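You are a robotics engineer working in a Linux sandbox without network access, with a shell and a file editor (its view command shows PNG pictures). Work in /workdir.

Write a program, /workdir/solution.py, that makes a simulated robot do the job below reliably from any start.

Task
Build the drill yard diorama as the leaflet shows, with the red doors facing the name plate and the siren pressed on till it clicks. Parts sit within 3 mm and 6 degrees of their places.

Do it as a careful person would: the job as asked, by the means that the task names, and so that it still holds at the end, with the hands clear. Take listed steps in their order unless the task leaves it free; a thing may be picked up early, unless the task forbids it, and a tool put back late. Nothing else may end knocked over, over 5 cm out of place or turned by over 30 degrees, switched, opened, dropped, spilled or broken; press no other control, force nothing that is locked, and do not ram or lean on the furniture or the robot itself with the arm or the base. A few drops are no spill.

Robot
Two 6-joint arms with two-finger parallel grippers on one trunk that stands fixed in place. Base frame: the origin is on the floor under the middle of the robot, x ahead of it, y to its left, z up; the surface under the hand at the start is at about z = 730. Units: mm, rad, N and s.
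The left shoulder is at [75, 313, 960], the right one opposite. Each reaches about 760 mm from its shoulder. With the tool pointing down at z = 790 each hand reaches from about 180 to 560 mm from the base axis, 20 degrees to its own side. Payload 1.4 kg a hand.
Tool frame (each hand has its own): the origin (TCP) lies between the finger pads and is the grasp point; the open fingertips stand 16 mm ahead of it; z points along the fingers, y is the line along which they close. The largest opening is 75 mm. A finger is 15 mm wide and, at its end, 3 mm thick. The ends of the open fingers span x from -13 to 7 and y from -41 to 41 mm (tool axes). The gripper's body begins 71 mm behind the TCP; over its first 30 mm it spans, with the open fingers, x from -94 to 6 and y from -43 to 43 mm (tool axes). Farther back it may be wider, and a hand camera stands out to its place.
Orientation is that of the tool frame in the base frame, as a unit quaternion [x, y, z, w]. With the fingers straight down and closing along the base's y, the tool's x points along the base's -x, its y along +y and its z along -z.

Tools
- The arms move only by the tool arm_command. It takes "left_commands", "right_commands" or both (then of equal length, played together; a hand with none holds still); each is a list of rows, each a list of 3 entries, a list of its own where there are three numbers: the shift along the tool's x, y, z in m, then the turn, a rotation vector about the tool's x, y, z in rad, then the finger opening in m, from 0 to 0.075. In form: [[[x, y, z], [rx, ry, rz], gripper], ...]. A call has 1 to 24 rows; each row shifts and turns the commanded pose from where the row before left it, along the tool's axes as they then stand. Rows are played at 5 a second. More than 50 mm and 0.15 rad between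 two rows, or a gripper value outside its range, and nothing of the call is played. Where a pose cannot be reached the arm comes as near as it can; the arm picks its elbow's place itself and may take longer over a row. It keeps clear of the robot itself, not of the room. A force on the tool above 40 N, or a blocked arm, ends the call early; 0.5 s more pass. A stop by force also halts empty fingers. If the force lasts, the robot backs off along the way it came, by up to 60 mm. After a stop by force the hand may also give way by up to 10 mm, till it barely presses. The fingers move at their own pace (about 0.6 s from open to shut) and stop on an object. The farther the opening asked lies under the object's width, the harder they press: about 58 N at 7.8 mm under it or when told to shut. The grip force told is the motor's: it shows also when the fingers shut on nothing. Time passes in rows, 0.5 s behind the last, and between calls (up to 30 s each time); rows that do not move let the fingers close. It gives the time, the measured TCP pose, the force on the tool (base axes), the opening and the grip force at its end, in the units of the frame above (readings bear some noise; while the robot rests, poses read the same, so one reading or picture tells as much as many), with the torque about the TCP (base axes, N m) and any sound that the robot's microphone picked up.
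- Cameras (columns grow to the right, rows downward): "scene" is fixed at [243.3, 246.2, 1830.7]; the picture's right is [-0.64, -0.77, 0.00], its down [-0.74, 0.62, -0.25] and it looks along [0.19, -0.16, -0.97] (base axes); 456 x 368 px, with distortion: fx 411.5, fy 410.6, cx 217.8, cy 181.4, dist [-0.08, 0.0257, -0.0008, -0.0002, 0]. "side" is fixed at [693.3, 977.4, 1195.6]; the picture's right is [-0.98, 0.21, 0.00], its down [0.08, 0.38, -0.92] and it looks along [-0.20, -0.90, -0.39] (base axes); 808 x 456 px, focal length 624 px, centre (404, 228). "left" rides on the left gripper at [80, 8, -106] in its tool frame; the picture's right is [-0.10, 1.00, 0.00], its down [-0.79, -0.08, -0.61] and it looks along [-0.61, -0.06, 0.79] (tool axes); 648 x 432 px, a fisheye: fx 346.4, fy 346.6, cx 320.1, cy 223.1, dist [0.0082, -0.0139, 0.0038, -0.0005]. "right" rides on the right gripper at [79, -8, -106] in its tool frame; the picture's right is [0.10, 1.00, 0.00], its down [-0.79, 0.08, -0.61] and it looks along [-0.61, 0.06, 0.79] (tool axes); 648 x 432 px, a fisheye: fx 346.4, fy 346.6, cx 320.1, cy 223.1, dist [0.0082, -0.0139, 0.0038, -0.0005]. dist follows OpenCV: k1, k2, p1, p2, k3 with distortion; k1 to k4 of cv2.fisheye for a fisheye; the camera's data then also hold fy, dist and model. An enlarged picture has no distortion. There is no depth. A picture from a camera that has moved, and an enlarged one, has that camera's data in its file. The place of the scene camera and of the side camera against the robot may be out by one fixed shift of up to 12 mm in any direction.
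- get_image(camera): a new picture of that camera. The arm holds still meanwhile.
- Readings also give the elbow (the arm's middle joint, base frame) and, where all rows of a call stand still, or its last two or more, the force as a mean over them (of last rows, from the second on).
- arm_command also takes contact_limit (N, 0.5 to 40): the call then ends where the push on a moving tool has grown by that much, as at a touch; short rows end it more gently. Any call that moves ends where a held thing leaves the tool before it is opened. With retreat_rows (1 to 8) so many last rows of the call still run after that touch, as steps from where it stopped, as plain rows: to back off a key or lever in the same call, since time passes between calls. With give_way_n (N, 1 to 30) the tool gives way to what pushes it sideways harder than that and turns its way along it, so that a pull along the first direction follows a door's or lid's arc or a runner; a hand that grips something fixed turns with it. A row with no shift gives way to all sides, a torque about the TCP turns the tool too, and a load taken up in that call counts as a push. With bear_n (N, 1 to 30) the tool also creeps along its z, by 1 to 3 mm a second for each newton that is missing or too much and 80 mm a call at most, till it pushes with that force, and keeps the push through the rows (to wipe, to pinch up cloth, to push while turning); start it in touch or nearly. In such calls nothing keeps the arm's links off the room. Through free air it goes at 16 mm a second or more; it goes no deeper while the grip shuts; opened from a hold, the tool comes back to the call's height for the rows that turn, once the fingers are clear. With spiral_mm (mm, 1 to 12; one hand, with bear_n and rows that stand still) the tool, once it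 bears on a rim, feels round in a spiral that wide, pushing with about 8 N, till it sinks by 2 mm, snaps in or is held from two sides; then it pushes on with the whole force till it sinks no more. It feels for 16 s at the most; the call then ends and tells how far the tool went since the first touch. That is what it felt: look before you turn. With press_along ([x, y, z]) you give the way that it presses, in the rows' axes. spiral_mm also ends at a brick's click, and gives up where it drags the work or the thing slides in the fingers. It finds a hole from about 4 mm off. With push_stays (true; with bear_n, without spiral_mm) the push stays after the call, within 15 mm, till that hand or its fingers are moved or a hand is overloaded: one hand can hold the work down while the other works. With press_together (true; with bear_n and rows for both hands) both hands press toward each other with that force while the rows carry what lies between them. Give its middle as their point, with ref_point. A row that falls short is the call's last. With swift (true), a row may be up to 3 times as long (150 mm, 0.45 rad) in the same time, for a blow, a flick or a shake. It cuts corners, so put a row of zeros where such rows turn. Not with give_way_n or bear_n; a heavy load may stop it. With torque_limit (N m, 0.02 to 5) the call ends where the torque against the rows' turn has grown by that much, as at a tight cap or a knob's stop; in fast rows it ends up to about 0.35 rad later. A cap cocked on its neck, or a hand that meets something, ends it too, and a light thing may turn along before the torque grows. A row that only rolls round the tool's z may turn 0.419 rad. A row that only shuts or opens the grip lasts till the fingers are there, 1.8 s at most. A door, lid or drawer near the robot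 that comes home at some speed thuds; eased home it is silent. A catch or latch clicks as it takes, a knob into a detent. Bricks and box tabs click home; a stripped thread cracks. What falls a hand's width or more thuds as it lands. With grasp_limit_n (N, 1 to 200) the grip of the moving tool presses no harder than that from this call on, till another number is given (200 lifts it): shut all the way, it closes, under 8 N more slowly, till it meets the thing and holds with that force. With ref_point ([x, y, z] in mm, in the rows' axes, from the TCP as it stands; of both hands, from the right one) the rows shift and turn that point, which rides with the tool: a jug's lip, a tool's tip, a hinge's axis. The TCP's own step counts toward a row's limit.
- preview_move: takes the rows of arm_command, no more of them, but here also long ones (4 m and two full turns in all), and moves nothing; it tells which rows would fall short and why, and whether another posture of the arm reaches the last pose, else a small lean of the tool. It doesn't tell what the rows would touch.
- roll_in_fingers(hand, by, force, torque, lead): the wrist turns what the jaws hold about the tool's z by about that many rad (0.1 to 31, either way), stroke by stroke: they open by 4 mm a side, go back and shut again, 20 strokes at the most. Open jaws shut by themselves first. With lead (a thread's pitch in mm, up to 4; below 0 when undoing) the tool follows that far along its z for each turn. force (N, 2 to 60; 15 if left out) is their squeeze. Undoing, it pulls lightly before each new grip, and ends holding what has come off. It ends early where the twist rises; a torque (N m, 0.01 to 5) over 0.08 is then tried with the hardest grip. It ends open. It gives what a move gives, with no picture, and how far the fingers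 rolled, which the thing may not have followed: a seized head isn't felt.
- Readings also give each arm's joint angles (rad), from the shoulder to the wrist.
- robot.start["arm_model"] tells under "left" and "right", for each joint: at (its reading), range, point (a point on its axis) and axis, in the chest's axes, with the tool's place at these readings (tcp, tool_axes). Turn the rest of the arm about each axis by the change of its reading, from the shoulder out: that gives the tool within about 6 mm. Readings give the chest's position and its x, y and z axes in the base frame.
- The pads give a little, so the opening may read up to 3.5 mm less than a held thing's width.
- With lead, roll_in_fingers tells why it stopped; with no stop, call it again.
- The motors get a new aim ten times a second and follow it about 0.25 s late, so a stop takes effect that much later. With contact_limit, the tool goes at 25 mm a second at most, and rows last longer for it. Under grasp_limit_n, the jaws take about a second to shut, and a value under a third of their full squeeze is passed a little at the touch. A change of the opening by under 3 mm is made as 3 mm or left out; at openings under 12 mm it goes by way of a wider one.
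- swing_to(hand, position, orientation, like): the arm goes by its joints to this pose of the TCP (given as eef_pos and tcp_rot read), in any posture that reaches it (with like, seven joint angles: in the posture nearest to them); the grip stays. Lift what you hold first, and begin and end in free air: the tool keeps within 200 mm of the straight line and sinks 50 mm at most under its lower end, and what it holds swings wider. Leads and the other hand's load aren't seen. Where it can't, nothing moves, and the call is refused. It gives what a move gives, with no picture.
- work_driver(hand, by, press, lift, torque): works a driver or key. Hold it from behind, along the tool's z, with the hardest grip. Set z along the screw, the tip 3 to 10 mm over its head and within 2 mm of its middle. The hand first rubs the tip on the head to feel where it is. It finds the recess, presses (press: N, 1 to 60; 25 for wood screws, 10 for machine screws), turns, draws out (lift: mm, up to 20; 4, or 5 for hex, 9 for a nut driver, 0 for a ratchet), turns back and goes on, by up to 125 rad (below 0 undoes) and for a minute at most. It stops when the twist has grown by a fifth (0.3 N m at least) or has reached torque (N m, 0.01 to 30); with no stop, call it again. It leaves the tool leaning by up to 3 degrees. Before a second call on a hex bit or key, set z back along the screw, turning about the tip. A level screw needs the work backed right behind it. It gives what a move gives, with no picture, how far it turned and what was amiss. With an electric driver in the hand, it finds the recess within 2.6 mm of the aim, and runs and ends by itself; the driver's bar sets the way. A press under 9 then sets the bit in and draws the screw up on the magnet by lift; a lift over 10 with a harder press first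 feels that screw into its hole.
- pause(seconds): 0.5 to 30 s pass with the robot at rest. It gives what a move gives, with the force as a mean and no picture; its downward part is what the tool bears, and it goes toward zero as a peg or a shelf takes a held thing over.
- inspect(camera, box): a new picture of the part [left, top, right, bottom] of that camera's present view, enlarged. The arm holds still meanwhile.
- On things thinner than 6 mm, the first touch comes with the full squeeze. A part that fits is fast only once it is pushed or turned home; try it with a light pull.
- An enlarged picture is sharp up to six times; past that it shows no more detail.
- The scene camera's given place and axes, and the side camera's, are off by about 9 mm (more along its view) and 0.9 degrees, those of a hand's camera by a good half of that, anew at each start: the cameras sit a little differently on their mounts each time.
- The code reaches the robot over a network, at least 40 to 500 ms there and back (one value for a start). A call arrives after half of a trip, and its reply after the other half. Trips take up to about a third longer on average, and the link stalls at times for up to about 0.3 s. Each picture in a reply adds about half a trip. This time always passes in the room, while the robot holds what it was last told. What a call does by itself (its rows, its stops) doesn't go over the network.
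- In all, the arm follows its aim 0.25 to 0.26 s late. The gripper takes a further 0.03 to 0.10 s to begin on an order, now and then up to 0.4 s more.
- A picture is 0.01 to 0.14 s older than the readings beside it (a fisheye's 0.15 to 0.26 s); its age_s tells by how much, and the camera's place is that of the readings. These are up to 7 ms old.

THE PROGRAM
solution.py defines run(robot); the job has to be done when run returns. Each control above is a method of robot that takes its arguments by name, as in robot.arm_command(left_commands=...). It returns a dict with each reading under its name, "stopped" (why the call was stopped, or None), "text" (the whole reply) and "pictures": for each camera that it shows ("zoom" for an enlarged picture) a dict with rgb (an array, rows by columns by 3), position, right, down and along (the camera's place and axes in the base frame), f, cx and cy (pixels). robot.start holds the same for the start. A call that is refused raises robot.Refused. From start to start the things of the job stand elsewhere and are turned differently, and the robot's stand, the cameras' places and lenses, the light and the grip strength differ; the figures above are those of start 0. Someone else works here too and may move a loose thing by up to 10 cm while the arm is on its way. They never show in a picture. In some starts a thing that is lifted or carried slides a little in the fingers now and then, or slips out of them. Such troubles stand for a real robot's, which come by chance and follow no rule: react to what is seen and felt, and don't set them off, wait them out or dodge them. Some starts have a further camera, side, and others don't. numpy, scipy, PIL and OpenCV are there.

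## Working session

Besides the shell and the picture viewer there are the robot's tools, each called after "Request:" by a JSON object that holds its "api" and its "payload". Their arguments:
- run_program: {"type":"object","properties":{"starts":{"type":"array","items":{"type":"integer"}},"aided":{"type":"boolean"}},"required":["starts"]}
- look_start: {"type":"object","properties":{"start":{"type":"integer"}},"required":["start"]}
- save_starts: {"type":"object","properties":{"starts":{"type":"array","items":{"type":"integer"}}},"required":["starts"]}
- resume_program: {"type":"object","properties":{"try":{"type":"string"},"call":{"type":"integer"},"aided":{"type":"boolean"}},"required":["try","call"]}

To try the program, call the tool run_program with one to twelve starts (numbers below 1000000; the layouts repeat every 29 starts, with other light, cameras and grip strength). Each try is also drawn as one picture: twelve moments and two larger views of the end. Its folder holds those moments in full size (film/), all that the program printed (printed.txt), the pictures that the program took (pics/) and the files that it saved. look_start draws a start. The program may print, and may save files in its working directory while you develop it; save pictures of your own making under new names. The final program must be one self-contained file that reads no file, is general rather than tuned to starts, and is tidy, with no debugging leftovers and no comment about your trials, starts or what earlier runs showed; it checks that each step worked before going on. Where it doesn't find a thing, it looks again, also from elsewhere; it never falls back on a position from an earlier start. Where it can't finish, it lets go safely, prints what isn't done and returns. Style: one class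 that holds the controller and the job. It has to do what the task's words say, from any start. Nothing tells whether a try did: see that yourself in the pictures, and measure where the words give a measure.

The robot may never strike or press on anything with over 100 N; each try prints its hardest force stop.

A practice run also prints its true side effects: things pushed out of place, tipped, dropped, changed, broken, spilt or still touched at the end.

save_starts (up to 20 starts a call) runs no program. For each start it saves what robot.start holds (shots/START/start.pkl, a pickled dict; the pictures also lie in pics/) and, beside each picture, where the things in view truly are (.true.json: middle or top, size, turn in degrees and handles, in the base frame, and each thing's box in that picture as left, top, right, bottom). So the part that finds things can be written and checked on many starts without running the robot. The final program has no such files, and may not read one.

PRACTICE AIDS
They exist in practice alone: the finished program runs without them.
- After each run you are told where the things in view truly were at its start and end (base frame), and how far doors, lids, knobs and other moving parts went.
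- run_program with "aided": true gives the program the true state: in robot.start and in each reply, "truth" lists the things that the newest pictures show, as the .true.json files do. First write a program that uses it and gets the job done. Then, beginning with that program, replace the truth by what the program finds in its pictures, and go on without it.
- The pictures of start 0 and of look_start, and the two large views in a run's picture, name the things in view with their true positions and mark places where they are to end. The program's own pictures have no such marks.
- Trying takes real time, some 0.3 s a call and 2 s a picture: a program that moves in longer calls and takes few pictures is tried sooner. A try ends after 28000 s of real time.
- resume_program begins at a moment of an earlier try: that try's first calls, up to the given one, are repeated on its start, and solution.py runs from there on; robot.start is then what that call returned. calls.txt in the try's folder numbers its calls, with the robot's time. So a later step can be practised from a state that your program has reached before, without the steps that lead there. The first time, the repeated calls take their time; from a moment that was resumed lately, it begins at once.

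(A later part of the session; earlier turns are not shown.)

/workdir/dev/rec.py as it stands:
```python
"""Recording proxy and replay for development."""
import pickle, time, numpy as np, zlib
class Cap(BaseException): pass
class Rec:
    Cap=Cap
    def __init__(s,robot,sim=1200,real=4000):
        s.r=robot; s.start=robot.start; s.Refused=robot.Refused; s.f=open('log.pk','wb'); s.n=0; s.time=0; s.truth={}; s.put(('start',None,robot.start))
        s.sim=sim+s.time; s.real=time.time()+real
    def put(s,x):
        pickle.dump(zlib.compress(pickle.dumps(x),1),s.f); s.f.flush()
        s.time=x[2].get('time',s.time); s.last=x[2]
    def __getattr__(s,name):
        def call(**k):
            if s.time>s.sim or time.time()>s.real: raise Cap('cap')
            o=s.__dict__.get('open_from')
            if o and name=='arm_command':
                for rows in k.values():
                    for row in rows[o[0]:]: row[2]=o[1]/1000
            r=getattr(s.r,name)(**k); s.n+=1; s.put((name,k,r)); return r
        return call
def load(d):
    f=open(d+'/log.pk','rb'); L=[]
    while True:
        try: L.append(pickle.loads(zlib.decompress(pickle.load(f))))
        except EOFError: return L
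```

View /workdir/runs/045_start443/film.png

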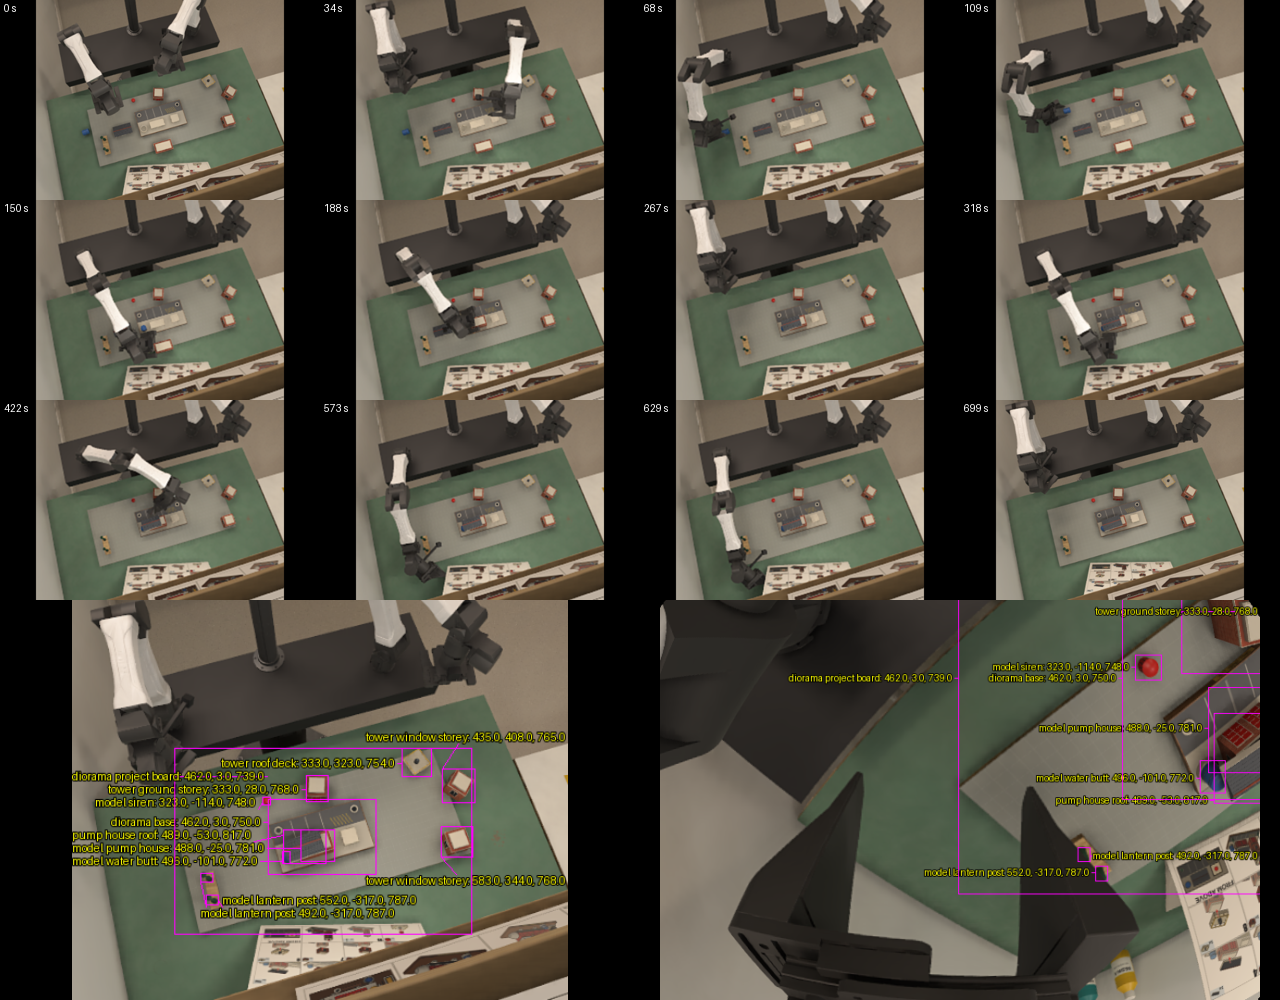

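```bash
cd /workdir; cat src/g_look.py
```

```text
    # ------------------------------------------------------------ looking

    def picture(self, camera, points=None):
        """A new picture, enlarged on the points if there are any."""
        if points is None:
            picture = self.robot.get_image(camera=camera.name)["pictures"][camera.name]
        else:
            camera.lens.T = self.where(camera)
            pixels, size = project(camera.lens, points), np.array(camera.lens.rgb.shape[1::-1])
            half = np.minimum(max(np.ptp(pixels, axis=0).max() / 2, size[0] / 12), size / 2)
            middle = np.clip((pixels.min(0) + pixels.max(0)) / 2, half, size - half)
            picture = self.enlarged(camera, middle, half)
        view = view_of(picture)
        view.T, view.cast = self.where(camera), camera.lens.cast
        return view

    def enlarged(self, camera, middle, half):
        frame = [int(round(edge)) for edge in (*(middle - half), *(middle + half))]
        return self.robot.inspect(camera=camera.name, box=frame)["pictures"]["zoom"]

    def around(self, thing, margin):
        low, high = thing.sort.form.low - margin, thing.sort.form.high + margin
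        return at(self.where(thing), list(itertools.product(*zip(low, high))))

    def take_in(self, view, camera, node, form, others, least):
        """Fit a node's form in a picture and, if at least so much of it matches, believe the fit."""
        view.T, T = self.where(camera), self.where(node)
        pivot = T[:3, 3]
        slopes = self.slopes(node, pivot) - self.slopes(camera, pivot)
        result = fit(view, [(form, T)], others, pivot, slopes @ self.doubt @ slopes.T + spread(0.02, 0.005))
        good, node.absent = result.match >= least and result.edges >= 12, result.match < 0.13 and result.edges > 40
        if good and node.sort and node.sort.width:
            shown, colours = agreement(view, node.sort, result.motion @ T, others)
            good = shown > 0.08 and colours > 0.4
        if good:
            self.correct(slopes, result.twist, result.information)
            view.T = self.where(camera)
        return good

    def observe(self, view, camera, thing):
        others = self.scenery(camera, thing)
        good = self.take_in(view, camera, thing, thing.sort.form, others, 0.25 if thing.sort.width else 0.2)
        if good and thing.sort.width and thing.parent is self.board:
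            self.stand(thing)
        if good and BRICK in thing.sort.keys:
            self.read_faces(view, thing, others)
        return good

    def look(self, camera, *subjects, points=None):
        """Take a picture and fit what it shows. Returns the picture and, for each subject, whether it is there."""
        view = self.picture(camera, points)
        return view, self.study(view, camera, *subjects)

    def take_bearings(self, view, arm):
        """Match the scene as a whole, which cannot be mistaken, in case the hand is far from where it is thought to be."""
        whole = [self.base, self.board] + [part for part in self.parts if part.known and part is not arm.load]
        forms, pivot = [(thing.sort.form, self.where(thing)) for thing in whole], self.where(self.base)[:3, 3]
        others = self.scenery(arm.camera, self.table, *whole) + [(TABLE.form, shift(0, 0, -80) @ self.where(self.table))]
        slopes, wider = self.slopes(self.base, pivot) - self.slopes(arm.camera, pivot), self.doubt.copy()
        wider[arm.slot, arm.slot] += np.diag(np.r_[JOINT_OFFSETS / 2, np.zeros(6)] ** 2)
        near, far = (fit(view, forms, others, pivot, slopes @ doubt @ slopes.T + spread(0.5, 0.1))
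                     for doubt in (self.doubt, wider))
        if far.support > 1.3 * near.support and far.match > 0.3:
            self.doubt, near = wider, far
        if near.match > 0.3 and norm(near.twist[:3]) > 4:
            self.correct(slopes, near.twist, np.zeros((6, 6)))
            view.T = self.where(arm.camera)

    def study(self, view, camera, *subjects):
        if view.model == "fisheye" and self.base.known:
            self.take_bearings(view, camera.parent)
        forms = self.scenery(camera)
        balance(view, forms, next(k for k, (form, _) in enumerate(forms) if form is BOARD.form))
        camera.lens.cast = view.cast
        seen = {}
        resting = [part for part in self.parts if part.known and not part.parent.side]
        for thing in (self.base, self.board, *subjects, *resting):
            if thing.known and id(thing) not in seen and self.in_view(view, thing):
                seen[id(thing)] = bool(self.observe(view, camera, thing))
        for part in resting[::-1]:
            if camera.parent and any(seen.values()) and seen.get(id(part)) is False and self.gone(view, camera, part):
                if self.built(part):
                    self.suspect = True
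                else:
                    self.lose(part)
                    self.search(view, camera, part.T[:3, 3], 140)
        return [seen.get(id(subject), False) for subject in subjects]

    def gone(self, view, camera, part):
        """Whether a part's place is in plain view and shows something else."""
        T = self.where(part)
        if self.covered(part) or norm(T[:3, 3] - view.T[:3, 3]) > 10 * part.sort.width + 100:
            return False
        shown, colours = agreement(view, part.sort, T, self.scenery(camera, part))
        return shown > 0.7 and (part.absent or colours < 0.25)

    def in_view(self, view, thing):
        return inside(view, project(view, self.around(thing, 0))).any() or not thing.sort.width

    def read_faces(self, view, part, others):
        """Weigh each wall in view as bare, with a window or with doors, by how red it is."""
        T, eye = self.where(part), view.T[:3, 3]
        half = part.sort.form.high[:2].round()
        across = (-5.5, 5.5) if part.plain is STOREY else (-28, -14, 14, 28)
        for face in (0, 1, 2, 3) if part.plain is STOREY else (0, 2):
            wall = T @ spin(Z, face * np.pi / 2) @ shift(0, -half[1 - face % 2], 0)
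            spots = at(wall, [(x + dx, -0.2, z) for x in across for dx in (-2, 0, 2) for z in range(19, 34, 2)])
            rays, distance = unit(spots - eye), norm(spots - eye)
            facing = (rays @ wall[:3, 1]).mean()
            shown = (cast(others, eye, rays)[0] > distance) & inside(view, project(view, spots), 2)
            if facing > 0.17 and shown.mean() > 0.45:
                red = np.median(seen_tints(view, spots[None, shown], 0.5)[0, :, 1])
                weight = min(1, facing * 25 * view.f[0] / distance.mean() / 14) ** 2
                part.faces[face] += weight * ((np.clip(red, 0.1, 0.9) - np.array([0.51, 0.1, 0.9])) / 0.13).clip(-3, 3) ** 2
        self.identify(part)

    def identify(self, part):
        """Tell a storey's sort, or the side of the doors, if the walls seen so far leave no doubt."""
        bare, window, door = part.faces.T
        if part.plain is SHELL:
            options = [(door[k] + bare[2 - k], HOUSE, k) for k in (0, 2)]
        elif part.plain is STOREY:
            options = [(bare.sum() - bare[k] + door[k], GROUND, k) for k in range(4)] + [(window.sum(), WINDOW, 0)]
        else:
            return
        (least, sort, face), second = sorted(options, key=lambda option: option[0])[:2]
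        if second[0] - least > 6:
            part.sort, part.T = sort, part.T @ spin(Z, face * np.pi / 2)
            part.faces = np.roll(part.faces, -face, 0)

    def vantages(self, arm, target, distances):
        """Free postures that have a point in the hand camera's view, and what each costs."""
        poses = [shift(target) @ spin(Z, yaw * DEG) @ spin(Y, -lean * DEG) @ DOWN @ shift(aside, 0, -distance)
                 for yaw in range(-165, 180, 15) for lean in (-15, 0, 15, 30) for aside in (0, 70) for distance in distances]
        postures = joints_for(arm.side, np.array(poses))
        costs = strain(postures - self.offsets(arm))
        postures, costs = postures[costs < 1], costs[costs < 1]
        free = self.gaps(arm, postures, hand_balls(75, 75), self.obstacles()) > 38
        return postures[free], costs[free] + 0.1 * np.abs(postures[free] - self.posture(arm)).max(1)

    def walk_round(self, part):
        """Look at the walls of a part that have not been seen yet."""
        T = self.where(part)
        middle, options = at(T, part.sort.middle), []
        normals = np.array([(T @ spin(Z, face * np.pi / 2))[:3, 1] for face in range(4)])
        unseen = np.exp(-np.ptp(part.faces, axis=1) / 4) * ((1, 1, 1, 1) if part.sort is STOREY else (1, 0, 1, 0))
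        for arm in self.arms:
            postures, costs = self.vantages(arm, middle, (110, 170))
            eyes = at(tool_at(arm.side, postures), arm.camera.T[:3, 3])
            facing = unit(middle - 28 * normals - eyes[:, None])[..., None, :] @ normals[..., None]
            clear = np.array([cast(self.scenery(self.scene, part), middle, unit(eye - middle)[None])[2][0] < 0 for eye in eyes])
            gains = np.clip((facing[..., 0, 0] - 0.17) / 0.25, 0, 1) @ unseen * clear
            options += [(gain - 0.3 * cost + 0.05 * np.random.random(), arm, posture)
                        for gain, cost, posture in zip(gains, costs, postures)]
        if not options:
            raise RuntimeError(f"no hand gets near the {part.sort.name}")
        _, arm, posture = max(options, key=lambda option: option[0])
        self.travel(arm, posture, 75)
        self.check(arm, part)

    def check(self, arm, part):
        """Look closely at a loose part, and write it off if it is not there."""
        self.loosen(part, 3, 4)
        believed = self.where(part)
        there = self.look(arm.camera, part)[1][0]
        if part.known and (part.sort is BUTT or part.sort is SIREN):
            there |= self.reconsider(arm.camera, part)
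        if not there:
            if close(believed, self.where(part), 8, 8):
                self.lose(part)
            raise RuntimeError(f"the {part.sort.name} is not where it was")

    def reconsider(self, camera, part):
        """A small round part looks much the same however it lies, so try all its ways in an enlarged picture."""
        view, sort, T = self.picture(camera, self.around(part, 18)), part.sort, self.where(part)
        ways = [way for rest in sort.rests
                for _, way in guesses(view, sort, rest, self.level_at(at(T, sort.middle)), 8, self.ground())]
        ways += [way @ about(sort.middle, np.r_[0, 0, 0, np.pi * X]) for way in (T, *ways) if abs(way[2, 2]) < 0.5]
        others = self.scenery(camera, part)
        best = max((self.rate(view, sort, way, others) for way in ways), key=lambda guess: guess.merit)
        if best.merit > 1.05 * self.rate(view, sort, T, others).merit and best.T[:3, 2] @ T[:3, 2] < 0.9:
            self.move_node(part, best.T, spread(2, 3), self.board)
        return self.observe(view, camera, part)

    def stand(self, part):
        """Take in that a loose part cannot sink in and, if it is about in one of its rests on one level, lies flat."""
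        T, sort, board = self.where(part), part.sort, self.where(self.board)
        middle, levels = at(T, sort.middle), [self.level_at(corner)[2] for corner in self.around(part, 3)]
        ups = np.array([rest @ sort.turns for rest in sort.rests])[..., 2, :3].reshape(-1, 3) @ T[:3, :3].T
        flat, miss = np.ptp(levels) < 1.5 and ups[:, 2].max() > 0.98, np.zeros(6)
        if flat:
            miss[3:] = np.cross(ups[ups[:, 2].argmax()], board[:3, 2])
            miss[2] = np.mean(levels) - at(about(middle, miss) @ T, sort.corners)[:, 2].min()
        else:
            miss[2] = -gap_to([(BOARD, board), (TABLE, board)], at(T, sort.corners)[None], most=0)[0]
        socketed = sort is POST and T[2, 2] > 0.9
        if 0 < abs(miss[2]) < 12 and not socketed:
            slopes = self.slopes(part, middle) - self.slopes(self.board, middle)
            information = np.linalg.inv(spread((100, 100, 0.6), (1, 1, 100) if flat else 100))
            pull = np.linalg.inv(slopes @ self.doubt @ slopes.T)
            self.correct(slopes, np.linalg.solve(information + pull, information @ miss), information)

    def lose(self, part):
        falls = np.array([shift(0, 0, -drop) for drop in range(0, 400, 2)]) @ self.where(part)
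        part.T = falls[(gap_to(self.obstacles(part), at(falls, part.sort.skin)) > 0).argmin()]
        part.hints = [part.T, shift(0, 0, -5) @ part.T]  # where it would land, or deeper if a seat is there
        part.known, part.parent, part.sought = False, None, 0
        part.sort, part.faces = part.plain, np.zeros((4, 3))
        for arm in self.arms:
            if arm.load is part:
                arm.load = None
        for step in self.steps:
            if step.part is part or step.below and not step.below.part:
                step.part = None

    def ground(self):
        return [(thing.sort.form, self.where(thing)) for thing in (self.table, self.board, self.base)]

    def level_at(self, point):
        """The point on the table, the board or the base that lies over or under a point."""
        top = np.r_[point[:2], TABLE_Z + 100]
        return top - Z * min(cast(self.ground(), top, -Z[None])[0][0], 100)

    def rate(self, view, sort, T, others, pivot=None, prior=spread((3, 3, 4), (6, 6, 7)), shade=0.25):
        """Fit a guess. Returns the pose, how well it explains the picture, and its merit against rival guesses."""
        form, starts, pivot = sort.form, [T], T[:3, 3] if pivot is None else pivot
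        if sort is SIREN and view.f[0] > 4 * norm(pivot - view.T[:3, 3]):
            form, starts = SLOTTED_SIREN, T @ spin(Z, np.array([-10, 0, 10]) * DEG)
            prior = prior + spread(0, (0, 0, 5), T[:3, :3])
        result, T = max(((fit(view, [(form, T)], others, pivot, prior, 200), T) for T in starts),
                        key=lambda pair: pair[0].support)
        shown, colours = agreement(view, sort, result.motion @ T, others, shade)
        score = result.match * colours**2 * min(1, shown / 0.6)
        return Bag(sort=sort, T=result.motion @ T, score=score, merit=np.sqrt(score * result.support) * colours)

    def has_room(self, sort, T):
        """Whether a part can be at a pose. Upright, it may have dropped into its seat on a part beneath it."""
        beneath = [part for part in self.parts if T[2, 2] > 0.9 and at(self.where(part), part.sort.middle)[2] < T[2, 3]]
        core = at(T, sort.skin * 0.7 + sort.middle * 0.3)
        return gap_to(self.obstacles(self.board, self.table, self.base, *beneath), core[None])[0] > 0

    def search(self, view, camera, centre, half):
        """Find missing parts in a picture, within so far of a centre."""
        ground = self.ground()
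        for ways, least in ((slice(0, 1), 0.33), (slice(None), 0.24)):
            missing, others = [part for part in self.parts if not part.known], self.scenery(camera)
            known = [(form, T) for form, T in others if not any(form is flat for flat, _ in ground)]
            found = []
            for sort in {id(part.sort): part.sort for part in missing}.values():
                poses = [T for part in missing if part.sort is sort for T in part.hints]
                level = np.r_[centre[:2], TABLE_Z + BOARD_HEIGHT + sort.middle[2]]
                for spot in (spot for key in sort.keys[ways] for spot in patches(view, sort, key, level, half, known)):
                    for rest in sort.rests if sort.round else sort.rests[ways]:
                        drawn = guesses(view, sort, rest, self.level_at(spot), max(0.7 * sort.radius, 12), ground)
                        poses += [T for score, T in drawn if score > 0.3]
                found += [self.rate(view, sort, T, others) for T in poses]
            for guess in found:
                if guess.score > 0.1 and abs(guess.T[2, 2]) < 0.5:  # lying, it may show its doors or a window
                    for guise, T in itertools.product(guess.sort.guises, guess.T @ guess.sort.turns):
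                        guess.score = max(guess.score, self.rate(view, guise, T, others).score)
            for guess in sorted(found, key=lambda guess: -guess.score):
                part = next((part for part in missing if part.sort is guess.sort and not part.known), None)
                if part and guess.score > least and self.has_room(guess.sort, guess.T):
                    self.move_node(part, guess.T, spread(3, 4), self.board)
                    self.observe(view, camera, part)

    def find_base(self, camera):
        """Find the base; the board under it lies where the base stood at first."""
        view, first = self.picture(camera), not self.board.known
        board = shift(460, 0, TABLE_Z) @ spin(Z, -np.pi / 2) if first else self.where(self.board)
        prior = spread(10, (3, 3, 6)) if camera.parent else spread((8, 8, 3), (0.5, 0.5, 6))
        fits = [(fit(view, [(BASE.form, T)], self.scenery(camera), T[:3, 3], prior), T) for _, T in
                guesses(view, BASE, BASE.rests[0], at(board, Z * BOARD_HEIGHT), (200, 300), [(BOARD.form, board)], 5)]
        result, T = max(fits, key=lambda pair: pair[0].match)
        T = result.motion @ T
        T = shift(*T[:2, 3], board[2, 3]) @ spin(Z, np.arctan2(T[1, 0], T[0, 0]))
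        if first:
            self.move_node(self.board, T, spread((25, 25, 5), (0.1, 0.1, 2)))
        mm, degrees = (1.5, 0.4) if first else (8, 2)
        self.move_node(self.base, T @ shift(0, 0, BOARD_HEIGHT), spread((mm, mm, 0.1), (0.03, 0.03, degrees)), self.board)
        self.table.known = True
        self.base.known = self.look(camera, self.base, points=None if camera.parent else self.around(self.base, 70))[1][0]
        self.board.known = self.table.known = self.base.known or not first

    def find_leaflet(self, view, camera):
        """The leaflet is in the arms' way, and its pictures must not be taken for parts."""
        starts = [self.where(self.board) @ shift(x, 0, 0) @ LEAFLET_SITE for x in range(-120, 121, 60)]
        others, prior = self.scenery(camera, self.leaflet), spread((12, 35, 2), (0.1, 1, 6))
        result, T = max(((fit(view, [(LEAFLET.form, T)], others, T[:3, 3], prior), T) for T in starts),
                        key=lambda pair: pair[0].match * min(pair[0].edges, 100))
        if result.match > 0.35:
            self.move_node(self.leaflet, result.motion @ T, spread(5, 1), self.board)

    def overview(self, margin=0):
        """Search the whole workplace as the scene camera sees it, joined from enlarged pictures."""
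        for arm in self.arms:
            self.park(arm)
        whole = self.picture(self.scene)
        size, extent = np.array(whole.rgb.shape[1::-1]), np.add(WORKPLACE, margin)
        area = at(self.where(self.board), level_grid(Z * 30, extent, 30).reshape(-1, 3))
        pixels = project(whole, area)
        pixels = pixels[inside(whole, pixels)]
        half = size / 2 / np.clip(0.9 * norm(area - whole.T[:3, 3]).mean() / whole.f[0], 1, 6)
        counts = np.ceil(np.ptp(pixels, axis=0) / (1.9 * half)).astype(int)
        middles = [(pixels.min(0) + pixels.max(0)) / 2 + (np.array(index) - (counts - 1) / 2) * 1.9 * half
                   for index in np.ndindex(*counts)]
        view = mosaic(whole, [view_of(self.enlarged(self.scene, np.clip(middle, half, size - half), half))
                              for middle in middles if (abs(pixels - middle) < half * 0.85).all(1).any()])
        self.study(view, self.scene)
        if not self.leaflet.known:
            self.find_leaflet(view, self.scene)
        self.search(view, self.scene, self.where(self.board)[:3, 3], abs(self.where(self.board)[:2, :2]) @ extent)

    def calibrate(self, arm):
        """Find the hand's camera by the fingers, and the joints' offsets by the base from three sides."""
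        target, taken = at(self.where(self.base), (-70 * arm.side, 0, BASE_HEIGHT)), []
        for _ in range(3):
            postures, costs = self.vantages(arm, target, (130, 190))
            if not len(postures):
                return
            spans = [norm((postures - other) * (3, 2, 2, 2, 2, 1)) for other in taken]
            taken.append(postures[((np.min(spans, 0) if taken else abs(postures[:, 5])) - 2 * costs).argmax()])
            self.travel(arm, taken[-1], 75)
            view = self.picture(arm.camera)
            self.take_in(view, arm.camera, arm, fingers(round(arm.width)), self.scenery(self.scene), 0.25)
            self.study(view, arm.camera)
            self.search(view, arm.camera, target, 260)

    def seek_base(self):
        """Look for the base from above and, if the arms hide it there, with their own cameras."""
        for arm in self.arms:
            self.park(arm)
        self.find_base(self.scene)
        for arm in self.arms:
            if not self.base.known:
                self.travel(arm, joints_for(arm.side, shift(300, 50 + 90 * arm.side, 1000) @ spin(Y, -10 * DEG) @ DOWN))
                self.find_base(arm.camera)
                self.park(arm)
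        if not self.base.known:
            raise RuntimeError("the base is not to be seen")

    def survey(self):
        for post, site in zip(self.parts[-2:], HOLDER_SITES):
            post.hints = [self.where(self.board) @ shift(*site, BOARD_HEIGHT)]
        self.overview()
        for arm in self.arms:
            self.calibrate(arm)
        self.surveyed = True

    def seek(self, part):
        """Look for a missing part where it was last, then from above, then all over the workplace."""
        part.sought += 1
        spots = [T[:3, 3] for T in part.hints[:1]] + [None]
        spots += list(at(self.where(self.board), [(x, y, 20) for x in (330, -330, 120, -120) for y in (-110, 110)]))
        for spot in spots:
            if part.known:
                return
            if spot is None:
                self.overview(70 * (part.sought > 1))
                continue
            options = []
            for arm in self.arms:
                postures, costs = self.vantages(arm, spot, (170, 230))
                steep = (tool_at(arm.side, postures) @ arm.camera.T)[:, 2, 2]
                options += [(cost, arm, posture) for cost, posture in zip(costs + 2 * steep, postures)]
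            if options:
                _, arm, posture = min(options, key=lambda option: option[0])
                self.travel(arm, posture, 75)
                self.search(self.look(arm.camera)[0], arm.camera, spot, 220)
```

```bash
cd /workdir; awk '$2>175 && $2<345' runs/045_start443/calls.txt | awk '{printf "%s:%s:%s ", $1,$2,substr($4,1,3)}'; echo; ls runs/045_start443/pics | grep png | tr '\n' ' '; ls dev
```

```text
95:175.6:arm 96:176.0:get 97:178.5:arm 98:178.9:get 99:181.3:arm 100:181.8:get 101:184.2:arm 102:184.6:get 103:186.5:arm 104:188.0:arm 105:190.3:arm 106:190.7:get 107:195.4:arm 108:195.8:get 109:199.8:arm 110:206.0:arm 111:207.7:arm 112:208.1:get 113:210.7:arm 114:211.1:get 115:213.1:arm 116:215.6:arm 117:217.3:arm 118:217.8:get 119:225.1:arm 120:228.0:arm 121:228.4:get 122:231.7:arm 123:232.1:get 124:234.7:arm 125:235.1:get 126:237.4:arm 127:237.8:get 128:240.5:arm 129:240.9:get 130:243.2:arm 131:243.6:get 132:245.6:arm 133:247.1:arm 134:249.2:arm 135:249.7:get 136:252.4:arm 137:255.8:arm 138:256.2:get 139:264.7:arm 140:266.9:arm 141:267.3:get 142:267.9:ins 143:268.5:ins 144:269.1:ins 145:269.8:ins 146:270.4:ins 147:271.0:ins 148:277.7:arm 149:278.1:get 150:281.7:arm 151:282.1:get 152:286.5:arm 153:289.2:arm 154:289.7:get 155:295.4:arm 156:295.9:get 157:301.9:arm 158:302.3:get 159:305.8:ins 160:306.7:ins 161:313.1:arm 162:318.0:arm 163:318.4:get 164:322.3:arm 165:325.3:arm 166:325.7:get 167:334.9:arm 168:335.3:get 169:335.9:ins 170:336.6:ins 171:337.2:ins 172:337.8:ins 173:338.5:ins 174:339.1:ins 
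000_left.png 000_right.png 000_scene.png 000_side.png 004_scene.png 005_zoom.png 006_scene.png 007_zoom.png 008_zoom.png 009_zoom.png 010_zoom.png 011_zoom.png 012_zoom.png 015_left.png 018_left.png 021_left.png 025_right.png 029_right.png 032_right.png 035_right.png 036_zoom.png 038_right.png 042_right.png 043_zoom.png 046_right.png 047_zoom.png 049_right.png 050_zoom.png 053_right.png 054_zoom.png 059_right.png 060_zoom.png 062_right.png 064_zoom.png 066_right.png 071_right.png 072_zoom.png 075_right.png 077_zoom.png 079_right.png 080_zoom.png 082_right.png 084_zoom.png 086_right.png 087_zoom.png 090_right.png 091_zoom.png 095_right.png 096_zoom.png 100_right.png 102_right.png 109_right.png 112_right.png 114_right.png 116_right.png 118_right.png 121_right.png 123_right.png 125_right.png 130_right.png 132_right.png 137_right.png 140_right.png 144_right.png 148_right.png 150_right.png 152_right.png 155_right.png 157_right.png 159_right.png 163_right.png 167_right.png 171_scene.png 172_zoom.png 173_zoom.png 174_zoom.png 175_zoom.png 176_zoom.png 177_zoom.png 179_right.png 182_right.png 185_left.png 187_left.png 190_left.png 191_zoom.png 192_zoom.png 196_right.png 199_right.png 202_scene.png 203_zoom.png 204_zoom.png 205_zoom.png 206_zoom.png 207_zoom.png 208_zoom.png 210_right.png 212_right.png 216_left.png 218_left.png 220_left.png 221_zoom.png 222_zoom.png 226_right.png 229_right.png 233_left.png 234_zoom.png 235_zoom.png 240_right.png 244_right.png 249_left.png 250_zoom.png 251_zoom.png 255_right.png 259_right.png 261_scene.png 262_zoom.png 263_zoom.png 264_zoom.png 265_zoom.png 266_zoom.png 267_zoom.png 269_right.png 271_right.png 274_left.png 277_left.png 279_left.png 280_zoom.png 281_zoom.png 285_right.png 289_right.png 292_left.png 293_zoom.png 294_zoom.png 298_right.png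 303_right.png 307_right.png 309_scene.png 310_zoom.png 311_zoom.png 312_zoom.png 313_zoom.png 314_zoom.png 315_zoom.png 317_right.png 319_right.png 325_right.png 329_right.png 331_scene.png 332_zoom.png 333_zoom.png 334_zoom.png 335_zoom.png 336_zoom.png 337_zoom.png 339_right.png 341_right.png 344_left.png 346_left.png 350_left.png F.json
P.json
__pycache__
askew.py
bias.py
cand_045.py
cmd.py
drops.py
e1.py
e2.py
e3.py
e4.py
ed.py
events.py
final.py
fing.py
geo.pkl
geo.py
good_023.py
good_034.py
good_041.py
heights.py
inhand.py
jl.py
jresp.py
kin.py
lf.py
lib.py
lows.py
mont.py
moved.py
offline.py
opt.py
opt_late.py
opt_stress.py
ov.py
ov.sh
ovtest.py
par.py
plantest.py
plot.py
rec.py
replay.py
roofup.py
sheet.py
show.py
slides.py
st.py
t1.py
t10.py
t11.py
t12.py
t13.py
t14.py
t15.py
t16.py
t17.py
t18.py
t19.py
t2.py
t20.py
t21.py
t22.py
t23.py
t24.py
t25.py
t26.py
t27.py
t3.py
t30.py
t31.py
t32.py
t33.py
t34.py
t35.py
t4.py
t41.py
t42.py
t43.py
t44.py
t45.py
t46.py
t47.py
t48.py
t49.py
t5.py
t50.py
t51.py
t52.py
t53.py
t54.py
t55.py
t56.py
t57.py
t58.py
t59.py
t6.py
t7.py
t8.py
t9.py
tail_body.py
tail_collect.py
tail_dev.py
trace.py
tru.py
tt.py
vtest.py
```

```bash
cd /workdir; cat src/b_things.py; cat dev/tail_dev.py
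```

```text
# ---------------------------------------------------------------- the kit (mm)
# Each thing's origin is the middle of its underside; doors and name plate face its -y.

TABLE_Z, BOARD_HEIGHT, BASE_HEIGHT, PLUG_HEIGHT = 730, 9, 14, 8
TOWER_SITE, HOUSE_SITE, BUTT_SITE = (-72, 24), (28, 26), (104, 34)
POST_SITES, HOLDER_SITES = ((-108, -46), (108, -46)), ((320, 30), (320, 90))
PINCH = np.array([0.5, 0, 13])  # the spot between the fingertips, in the tool's frame
GAZE = unit(PINCH - (80, 0, -106))  # the way from the hand's camera to that spot
DOWN = pose(np.diag([-1.0, 1, -1]))
FINGER = ((16, -6, 0, 2.8), (-9, -29, 0.8, 7.2), (-30, -48, 2, 16), (-50, -80, 4.3, 24.4), (-74, -100, 4.3, 24.4))
FINGER_FRONT = 6.5  # with FINGER's z, x of the back edge, inner and outer face


def plug(z, x, y, centre=(0, 0)):
    return loft([(z, x, y), (z + PLUG_HEIGHT - 2, x, y), (z + PLUG_HEIGHT, x - 2, y - 2)], CREAM, centre)


def recess(x, y, colour, bottom=None):
    return loft([(0, x, y), (PLUG_HEIGHT, x, y)], colour, bottom=bottom, hole=True)


def walls(x, y, z):
    return [loft([(0, x, y), (z - 4, x, y)], BRICK), loft([(z - 4, x, y), (z, x, y)], BAND),
            loft([(z - 1, x - 0.7, y - 0.7), (z + 0.05, x - 0.7, y - 0.7)], TILE),
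            plug(z, x - 6.3, y - 6.3), recess(x - 5.8, y - 5.8, BRICK)]


def framed(face, depth, xs, zs, colour):
    """A window or door leaf in its frame, on the wall that lies so many quarter turns from the front."""
    def sheet(rim, proud, paint):
        corners = itertools.product((xs[0] + rim, xs[1] - rim), (1 - depth, -depth - proud),
                                    (zs[0] and zs[0] + rim, zs[1] - rim))
        return solid(at(spin(Z, face * np.pi / 2), list(corners)), paint)
    return [sheet(0, 0.05, CREAM), sheet(1.3, 0.1, colour)]


def doors(depth, middle, half, height):
    return [piece for xs in ((-half, 0.7), (-0.7, half))
            for piece in framed(0, depth, np.add(xs, middle), (0, height), DOOR)]


def base_pieces():
    z = BASE_HEIGHT
    pieces = [loft([(0, 130, 70), (z - 0.1, 130, 70)], WOOD), box((-42, 42), (-70.2, -69), (1.5, 11), BRASS),
              box((-128.7, 128.7), (-7.4, 68.7), (z - 1, z), PAVING),
              box((-128.7, 128.7), (-68.7, -7.4), (z - 1, z), ROAD),
              plug(z, 21.7, 21.7, TOWER_SITE), plug(z, 39.7, 19.7, HOUSE_SITE),
              lathe([(z, 19), (z + 8, 19)], CREAM, BUTT_SITE),
              lathe([(z + 0.01, 15.7), (z + 8, 15.7)], PAVING, BUTT_SITE, hole=True)]
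    for site in POST_SITES:
        pieces += [lathe([(z, 10.9), (z + 3, 10.9)], CREAM, site), lathe([(5, 7.4), (z + 3, 7.4)], PANE, site, hole=True)]
    pieces += [box((x - 0.7, x + 0.7), (-63.5, -10.8), (z - 1, z + 0.05), WHITE) for x in (-13, 28.1, 69.2)]
    pieces += [solid([(x + dx + side, y, h) for dx, y in ((0, -13.5), (10, -40.3))
                      for side in (-0.7, 0.7) for h in (z - 1, z + 0.05)], YELLOW)
               for x in -92.8 + 9.1 * np.arange(6)]
    return pieces


@functools.cache
def fingers(opening):
    """A gripper's two fingers and its body, in the tool's frame."""
    pieces = [solid([(x, side * (opening / 2 + y), z) for z, back, *faces in pair
                     for x in (back, FINGER_FRONT) for y in faces], CARBON)
              for side in (-1, 1) for pair in zip(FINGER, FINGER[1:])]
    form = shape(pieces + [box((-90, FINGER_FRONT), (-43, 43), (-90, -55), CARBON)])
    level = form.edges[:, :2, 2]
    form.edges, form.sharp, form.hollow = (
        values[(level.max(1) > -50) & ((level[:, 0] != level[:, 1]) | (level[:, 0] == FINGER[0][0]))]
        for values in (form.edges, form.sharp, form.hollow))
    return form


def landed(corners, T):
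    """The pose, turned as T is, in which some corners reach down to z = 0."""
    return pose(T[:3, :3], Z * -(corners @ T[2, :3]).min())


def kind(name, pieces, blocks=None, turns=1, keys=(), rests=(), width=None, spots=(), sides=(0,), slants=(0, 0)):
    """A sort of thing.

    blocks are boxes (two corners each) that enclose it, turns is its symmetry about z and keys are the colours
    that give it away. rests are its ways to lie other than upright, as an axis and degrees. The fingers
    take it across its width at the spots (x, z and perhaps a roll about x), from the sides (degrees about z),
    and at need askew by up to the slants (degrees about z and x).
    """
    form = shape(pieces)
    blocks = np.array(blocks or [(form.low, form.high)], float)
    corners = np.vstack([piece.points for piece in pieces])
    rests = [landed(corners, spin(axis, degrees * DEG)) for axis, degrees in ((Z, 0), *rests)]
    counts = np.ceil((blocks[:, 1] - blocks[:, 0]) / 20).astype(int) + 1
    skin = [point for (low, high), count in zip(blocks, counts) if width
            for point in itertools.product(*map(np.linspace, low, high, count))]
    return Bag(name=name, form=form, blocks=blocks, middle=(form.low + form.high) / 2, corners=corners,
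               radius=norm(form.high - form.low) / 2, skin=np.array(skin), keys=keys, rests=rests,
               turns=spin(Z, np.arange(turns) * 2 * np.pi / turns), round=turns == ROUND,
               width=width, spots=spots, sides=sides, slants=slants, grasps=None, guises=())


def storey(name, trim, turns):
    return kind(name, walls(28, 28, 50) + trim, [((-28, -28, 0), (28, 28, 50)), ((-22, -22, 50), (22, 22, 58))],
                turns, [BRICK], [(X, 90), (X, 180)] + [(X, -90), (Y, 90), (Y, -90)] * (turns == 1), 56,
                [(0, 26), (0, 38)], range(0, 360 // turns, 90), (26, 18))


ROUND = 24
STOREY = storey("storey", [], 4)
GROUND = storey("ground storey", doors(28, 0, 12.5, 39.3), 1)
WINDOW = storey("window storey", [p for k in range(4) for p in framed(k, 28, (-10.4, 10.4), (13.7, 38.7), PANE)], 4)
HOUSE_TRIM = [p for k in (1, 3) for p in framed(k, 46, (-9.4, 9.4), (16, 35.2), PANE)]
HOUSE_TRAITS = dict(blocks=[((-46, -26, 0), (46, 26, 48)), ((-40, -20, 48), (40, 20, 56))], keys=[BRICK], width=52,
                    rests=[(X, 90), (X, -90), (Y, 90), (Y, -90), (X, 180)],
                    spots=[(x, z) for x in (-36, -16, 0, 16, 36) for z in (24, 36)] + [(-28, 36), (28, 36)]
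                    + [(x, 38, roll) for x in (-18, 18) for roll in (-90, 90)], slants=(26, 18))
SHELL = kind("pump house", walls(46, 26, 48) + HOUSE_TRIM, turns=2, **HOUSE_TRAITS)
HOUSE = kind("pump house", walls(46, 26, 48) + HOUSE_TRIM + doors(26, -21, 16, 37) + doors(26, 21, 16, 37),
             sides=(0, 180), **HOUSE_TRAITS)
STOREY.guises, SHELL.guises = (GROUND, WINDOW), (HOUSE,)  # what each may turn out to be once its walls are seen
ROOF = kind("roof", [loft([(0, 49, 29), (9.6, 49, 29)], STONE, bottom=CREAM), loft([(9.6, 49, 29), (25.8, 49, 0.2)], SLATE),
                     loft([(24.5, 49, 1.3), (26.6, 49, 1.3)], TILE), recess(40.2, 20.2, SHADE, PAVING)],
            [((-49, -29, 0), (49, 29, 10)), ((-49, -22, 10), (49, 22, 18)), ((-49, -9, 18), (49, 9, 27))],
            2, [SLATE, CREAM], [(X, 150), (Y, 90)], 58, [(x, z) for x in (-32, -16, 0, 16, 32) for z in (5, 6.5, 8)],
            slants=(26, 24))
DECK = kind("roof deck", [loft([(0, 29, 29), (12, 29, 29)], STONE), recess(22.2, 22.2, STONE),
                          lathe([(12, 6.9), (24.7, 6.9)], IRON), lathe([(24.7, 4.6), (30, 4.6), (31, 3.4)], IRON)]
            + [box(*[(-28, 28), (y - 0.9, y + 0.9)][::order], (20.8, 22.6), YELLOW)
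               for order in (1, -1) for y in (-27.3, 27.3)],
            [((-29, -29, 0), (29, 29, 23)), ((-5, -5, 23), (5, 5, 31))],
            4, [STONE], [(X, 90), (X, 163)], 58, [(x, z) for x in (-14, 0, 14) for z in (5.5, 7, 9)],
            slants=(26, 0))
SIREN = kind("siren", [lathe([(0, 9.5), (13.4, 9.5)], SCARLET), lathe([(13.4, 10.4), (16.4, 5.8), (17.8, 1)], RED),
                       lathe([(0, 4.8), (7.5, 4.8)], DOOR, hole=True)],
             turns=ROUND, keys=[RED], rests=[(X, 85), (X, 180)], width=20,
             spots=[(0, 5.5), (0, 7), (0, 9), (0, 11), (-3, 10), (3, 10)])
SLOTTED_SIREN = shape(SIREN.form.pieces + [solid(at(T, list(itertools.product((8.5, 9.6), (-0.6, 0.6), (4.2, 11.1)))), PANE)
                                           for T in SIREN.turns[::2]])
BUTT = kind("water butt", [lathe([(0, 13.3), (1.7, 15), (34.4, 15), (36.6, 9.5), (38, 1)], BLUE)]
            + [lathe([(z - 0.6, 15.3), (z + 0.6, 15.3)], IRON) for z in (13.5, 27.9)],
            turns=ROUND, keys=[BLUE], rests=[(X, 90)], width=30, spots=[(0, 19), (0, 25)])
POST = kind("lantern post", [lathe([(0, 7), (29, 7), (35.2, 2.2)], GREEN, sides=16),
                             lathe([(30, 2.2), (79.1, 2.2)], GREEN, sides=16),
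                             lathe([(79.1, 3.7), (90, 6.7)], GLASS, sides=16),
                             lathe([(90, 7.5), (96.3, 1.5), (97, 1)], GREEN, sides=16)],
            turns=ROUND, keys=[GREEN], rests=[(X, 90)], width=14, spots=[(0, 21), (0, 24), (-2.7, 21), (2.7, 21)])
BASE = kind("base", base_pieces(), [((-130, -70, 0), (130, 70, 14.5)), ((-94, 2, 14), (123, 53, 22))])
BOARD = kind("board", [loft([(0, 380, 160), (BOARD_HEIGHT, 380, 160)], PINE, top=GREY),
                       loft([(BOARD_HEIGHT, 15, 50), (BOARD_HEIGHT + 10, 15, 50)], PINE, (320, 60))],
             [((-380, -160, -20), (380, 160, BOARD_HEIGHT)), ((305, 10, 0), (335, 110, BOARD_HEIGHT + 10))])
TABLE = kind("table", [box((-700, 545), (-260, 560), (-20, 0), CLOTH)],
             [((-700, -300, -100), (600, 600, 0)), ((545, -700, 0), (800, 600, 900))])
LEAFLET = kind("leaflet", [box((-210, 210), (0, 307), (-2, 0), PAPER)])
LEAFLET_SITE = shift(0, 233, 0) @ spin(X, 60 * DEG)  # about where it leans, in the board's frame
TRUNK = kind("trunk", [box((-100, 135), (-390, 390), (800, 905), CARBON)])
GUARD = kind("zone that the arms' controller shuns", [box((-100, 166), (-430, 430), (760, 885), CARBON)])
PARKED_HAND = kind("parked hand", [box((-120, 110), (-70, 70), (-280, 16), CARBON)])

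# The leaflet's steps: the part, the step that it stands on (or the base), its place there,
# how deep it goes in, and from how far aside it is still guided in.
STEPS = ((BUTT, None, (*BUTT_SITE, BASE_HEIGHT), 8, 2.4),
         (HOUSE, None, (*HOUSE_SITE, BASE_HEIGHT), 8, 2.2),
         (ROOF, 1, (0, 0, 48), 8, 2.2),
         (GROUND, None, (*TOWER_SITE, BASE_HEIGHT), 8, 2.2),
         (WINDOW, 3, (0, 0, 50), 8, 2.2),
         (WINDOW, 4, (0, 0, 50), 8, 2.2),
         (DECK, 5, (0, 0, 50), 8, 2.2),
         (SIREN, 6, (0, 0, 23.5), 7.5, 1.4),
         (POST, None, (*POST_SITES[0], 5), 12, 1.4),
         (POST, None, (*POST_SITES[1], 5), 12, 1.4))


def alike(sort, T, near):
    """Of the poses in which a part looks as it does at T, the one turned most like the pose near."""
    M, pitch = inv(T) @ near, 2 * np.pi / len(sort.turns)
    yaw = np.arctan2(M[1, 0] - M[0, 1], M[0, 0] + M[1, 1])
    return T @ spin(Z, yaw if sort.round else round(yaw / pitch) * pitch)


def misfit(sort, T, seat):
    """How far a part lies beside a seat and above it (mm), and how far it is turned from it (degrees)."""
    twist = twist_between(alike(sort, seat, T), T)
    return norm(twist[:2]), twist[2], norm(twist[3:]) / DEG


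def sits(sort, T, seat):
    """Whether a part is in a seat, which its height tells best. The siren may stand loosely on its pin."""
    aside, above, askew = misfit(sort, T, seat)
    if sort is SIREN:
        return aside < 4 and -5 < above < 6 and askew < 20
    return abs(above) < 4 and (aside < 6 and askew < 8 if sort.round else aside < 2.6 and askew < 4.5)




def run(robot):
    import sys, time, traceback; sys.path.insert(0,'/workdir/dev')
    import rec
    exec(open('/workdir/dev/trace.py').read(),globals())
    import os,re; opt={'start':int((re.findall(r'start(\d+)',os.getcwd()) or [0])[-1]),'restore':restore}; exec(open('/workdir/dev/opt.py').read(),globals(),opt)
    t0=time.time(); c0=time.process_time(); r=rec.Rec(robot,opt.get('sim',1200),opt.get('real',4000)); B,say=traced(r)
    if 'state' in opt: b=B.__new__(B); b.robot=r; restore(b,'/workdir/runs/'+opt['state']); r.n=int(opt['state'][-6:-3])
    else: b=B(r)
    b._most=opt.get('most',99); b._upto=opt.get('upto',99)
    try:
        if 'setup' in opt: opt['setup'](b)
        b.build()
    except BaseException: say(traceback.format_exc()); print(traceback.format_exc().strip().split('\n')[-1])
    print('done',sum(bool(s.part) for s in b.steps),'real %d cpu %d sim %d'%(time.time()-t0,time.process_time()-c0,r.time))
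```

```bash
cd /workdir; python3 - <<'E'
import cv2,numpy as np
n="130_right 132_right 137_right 140_right 144_right 148_right 150_right 155_right 159_right 163_right 167_right 179_right".split()
ims=[cv2.resize(cv2.imread(f'runs/045_start443/pics/{k}.png'),(486,324)) for k in n]
for k,i in zip(n,ims): cv2.putText(i,k,(4,16),0,0.55,(0,255,255),2)
cv2.imwrite('/tmp/m443.png',np.vstack([np.hstack(ims[i:i+3]) for i in range(0,12,3)]))
E
cat dev/replay.py | head -40
```

```text
"""Replays a log: replies are returned in order, whatever the commands."""
import rec
class Replay:
    Refused=RuntimeError
    def __init__(s,d):
        s.L=rec.load(d); s.start=s.L[0][2]; s.i=0; s.time=0
    def __getattr__(s,name):
        def call(**k):
            s.i+=1
            if s.i>=len(s.L): raise EOFError
            n,kk,r=s.L[s.i]
            assert n==name,(s.i,n,name)
            s.last=r
            return r
        return call
```

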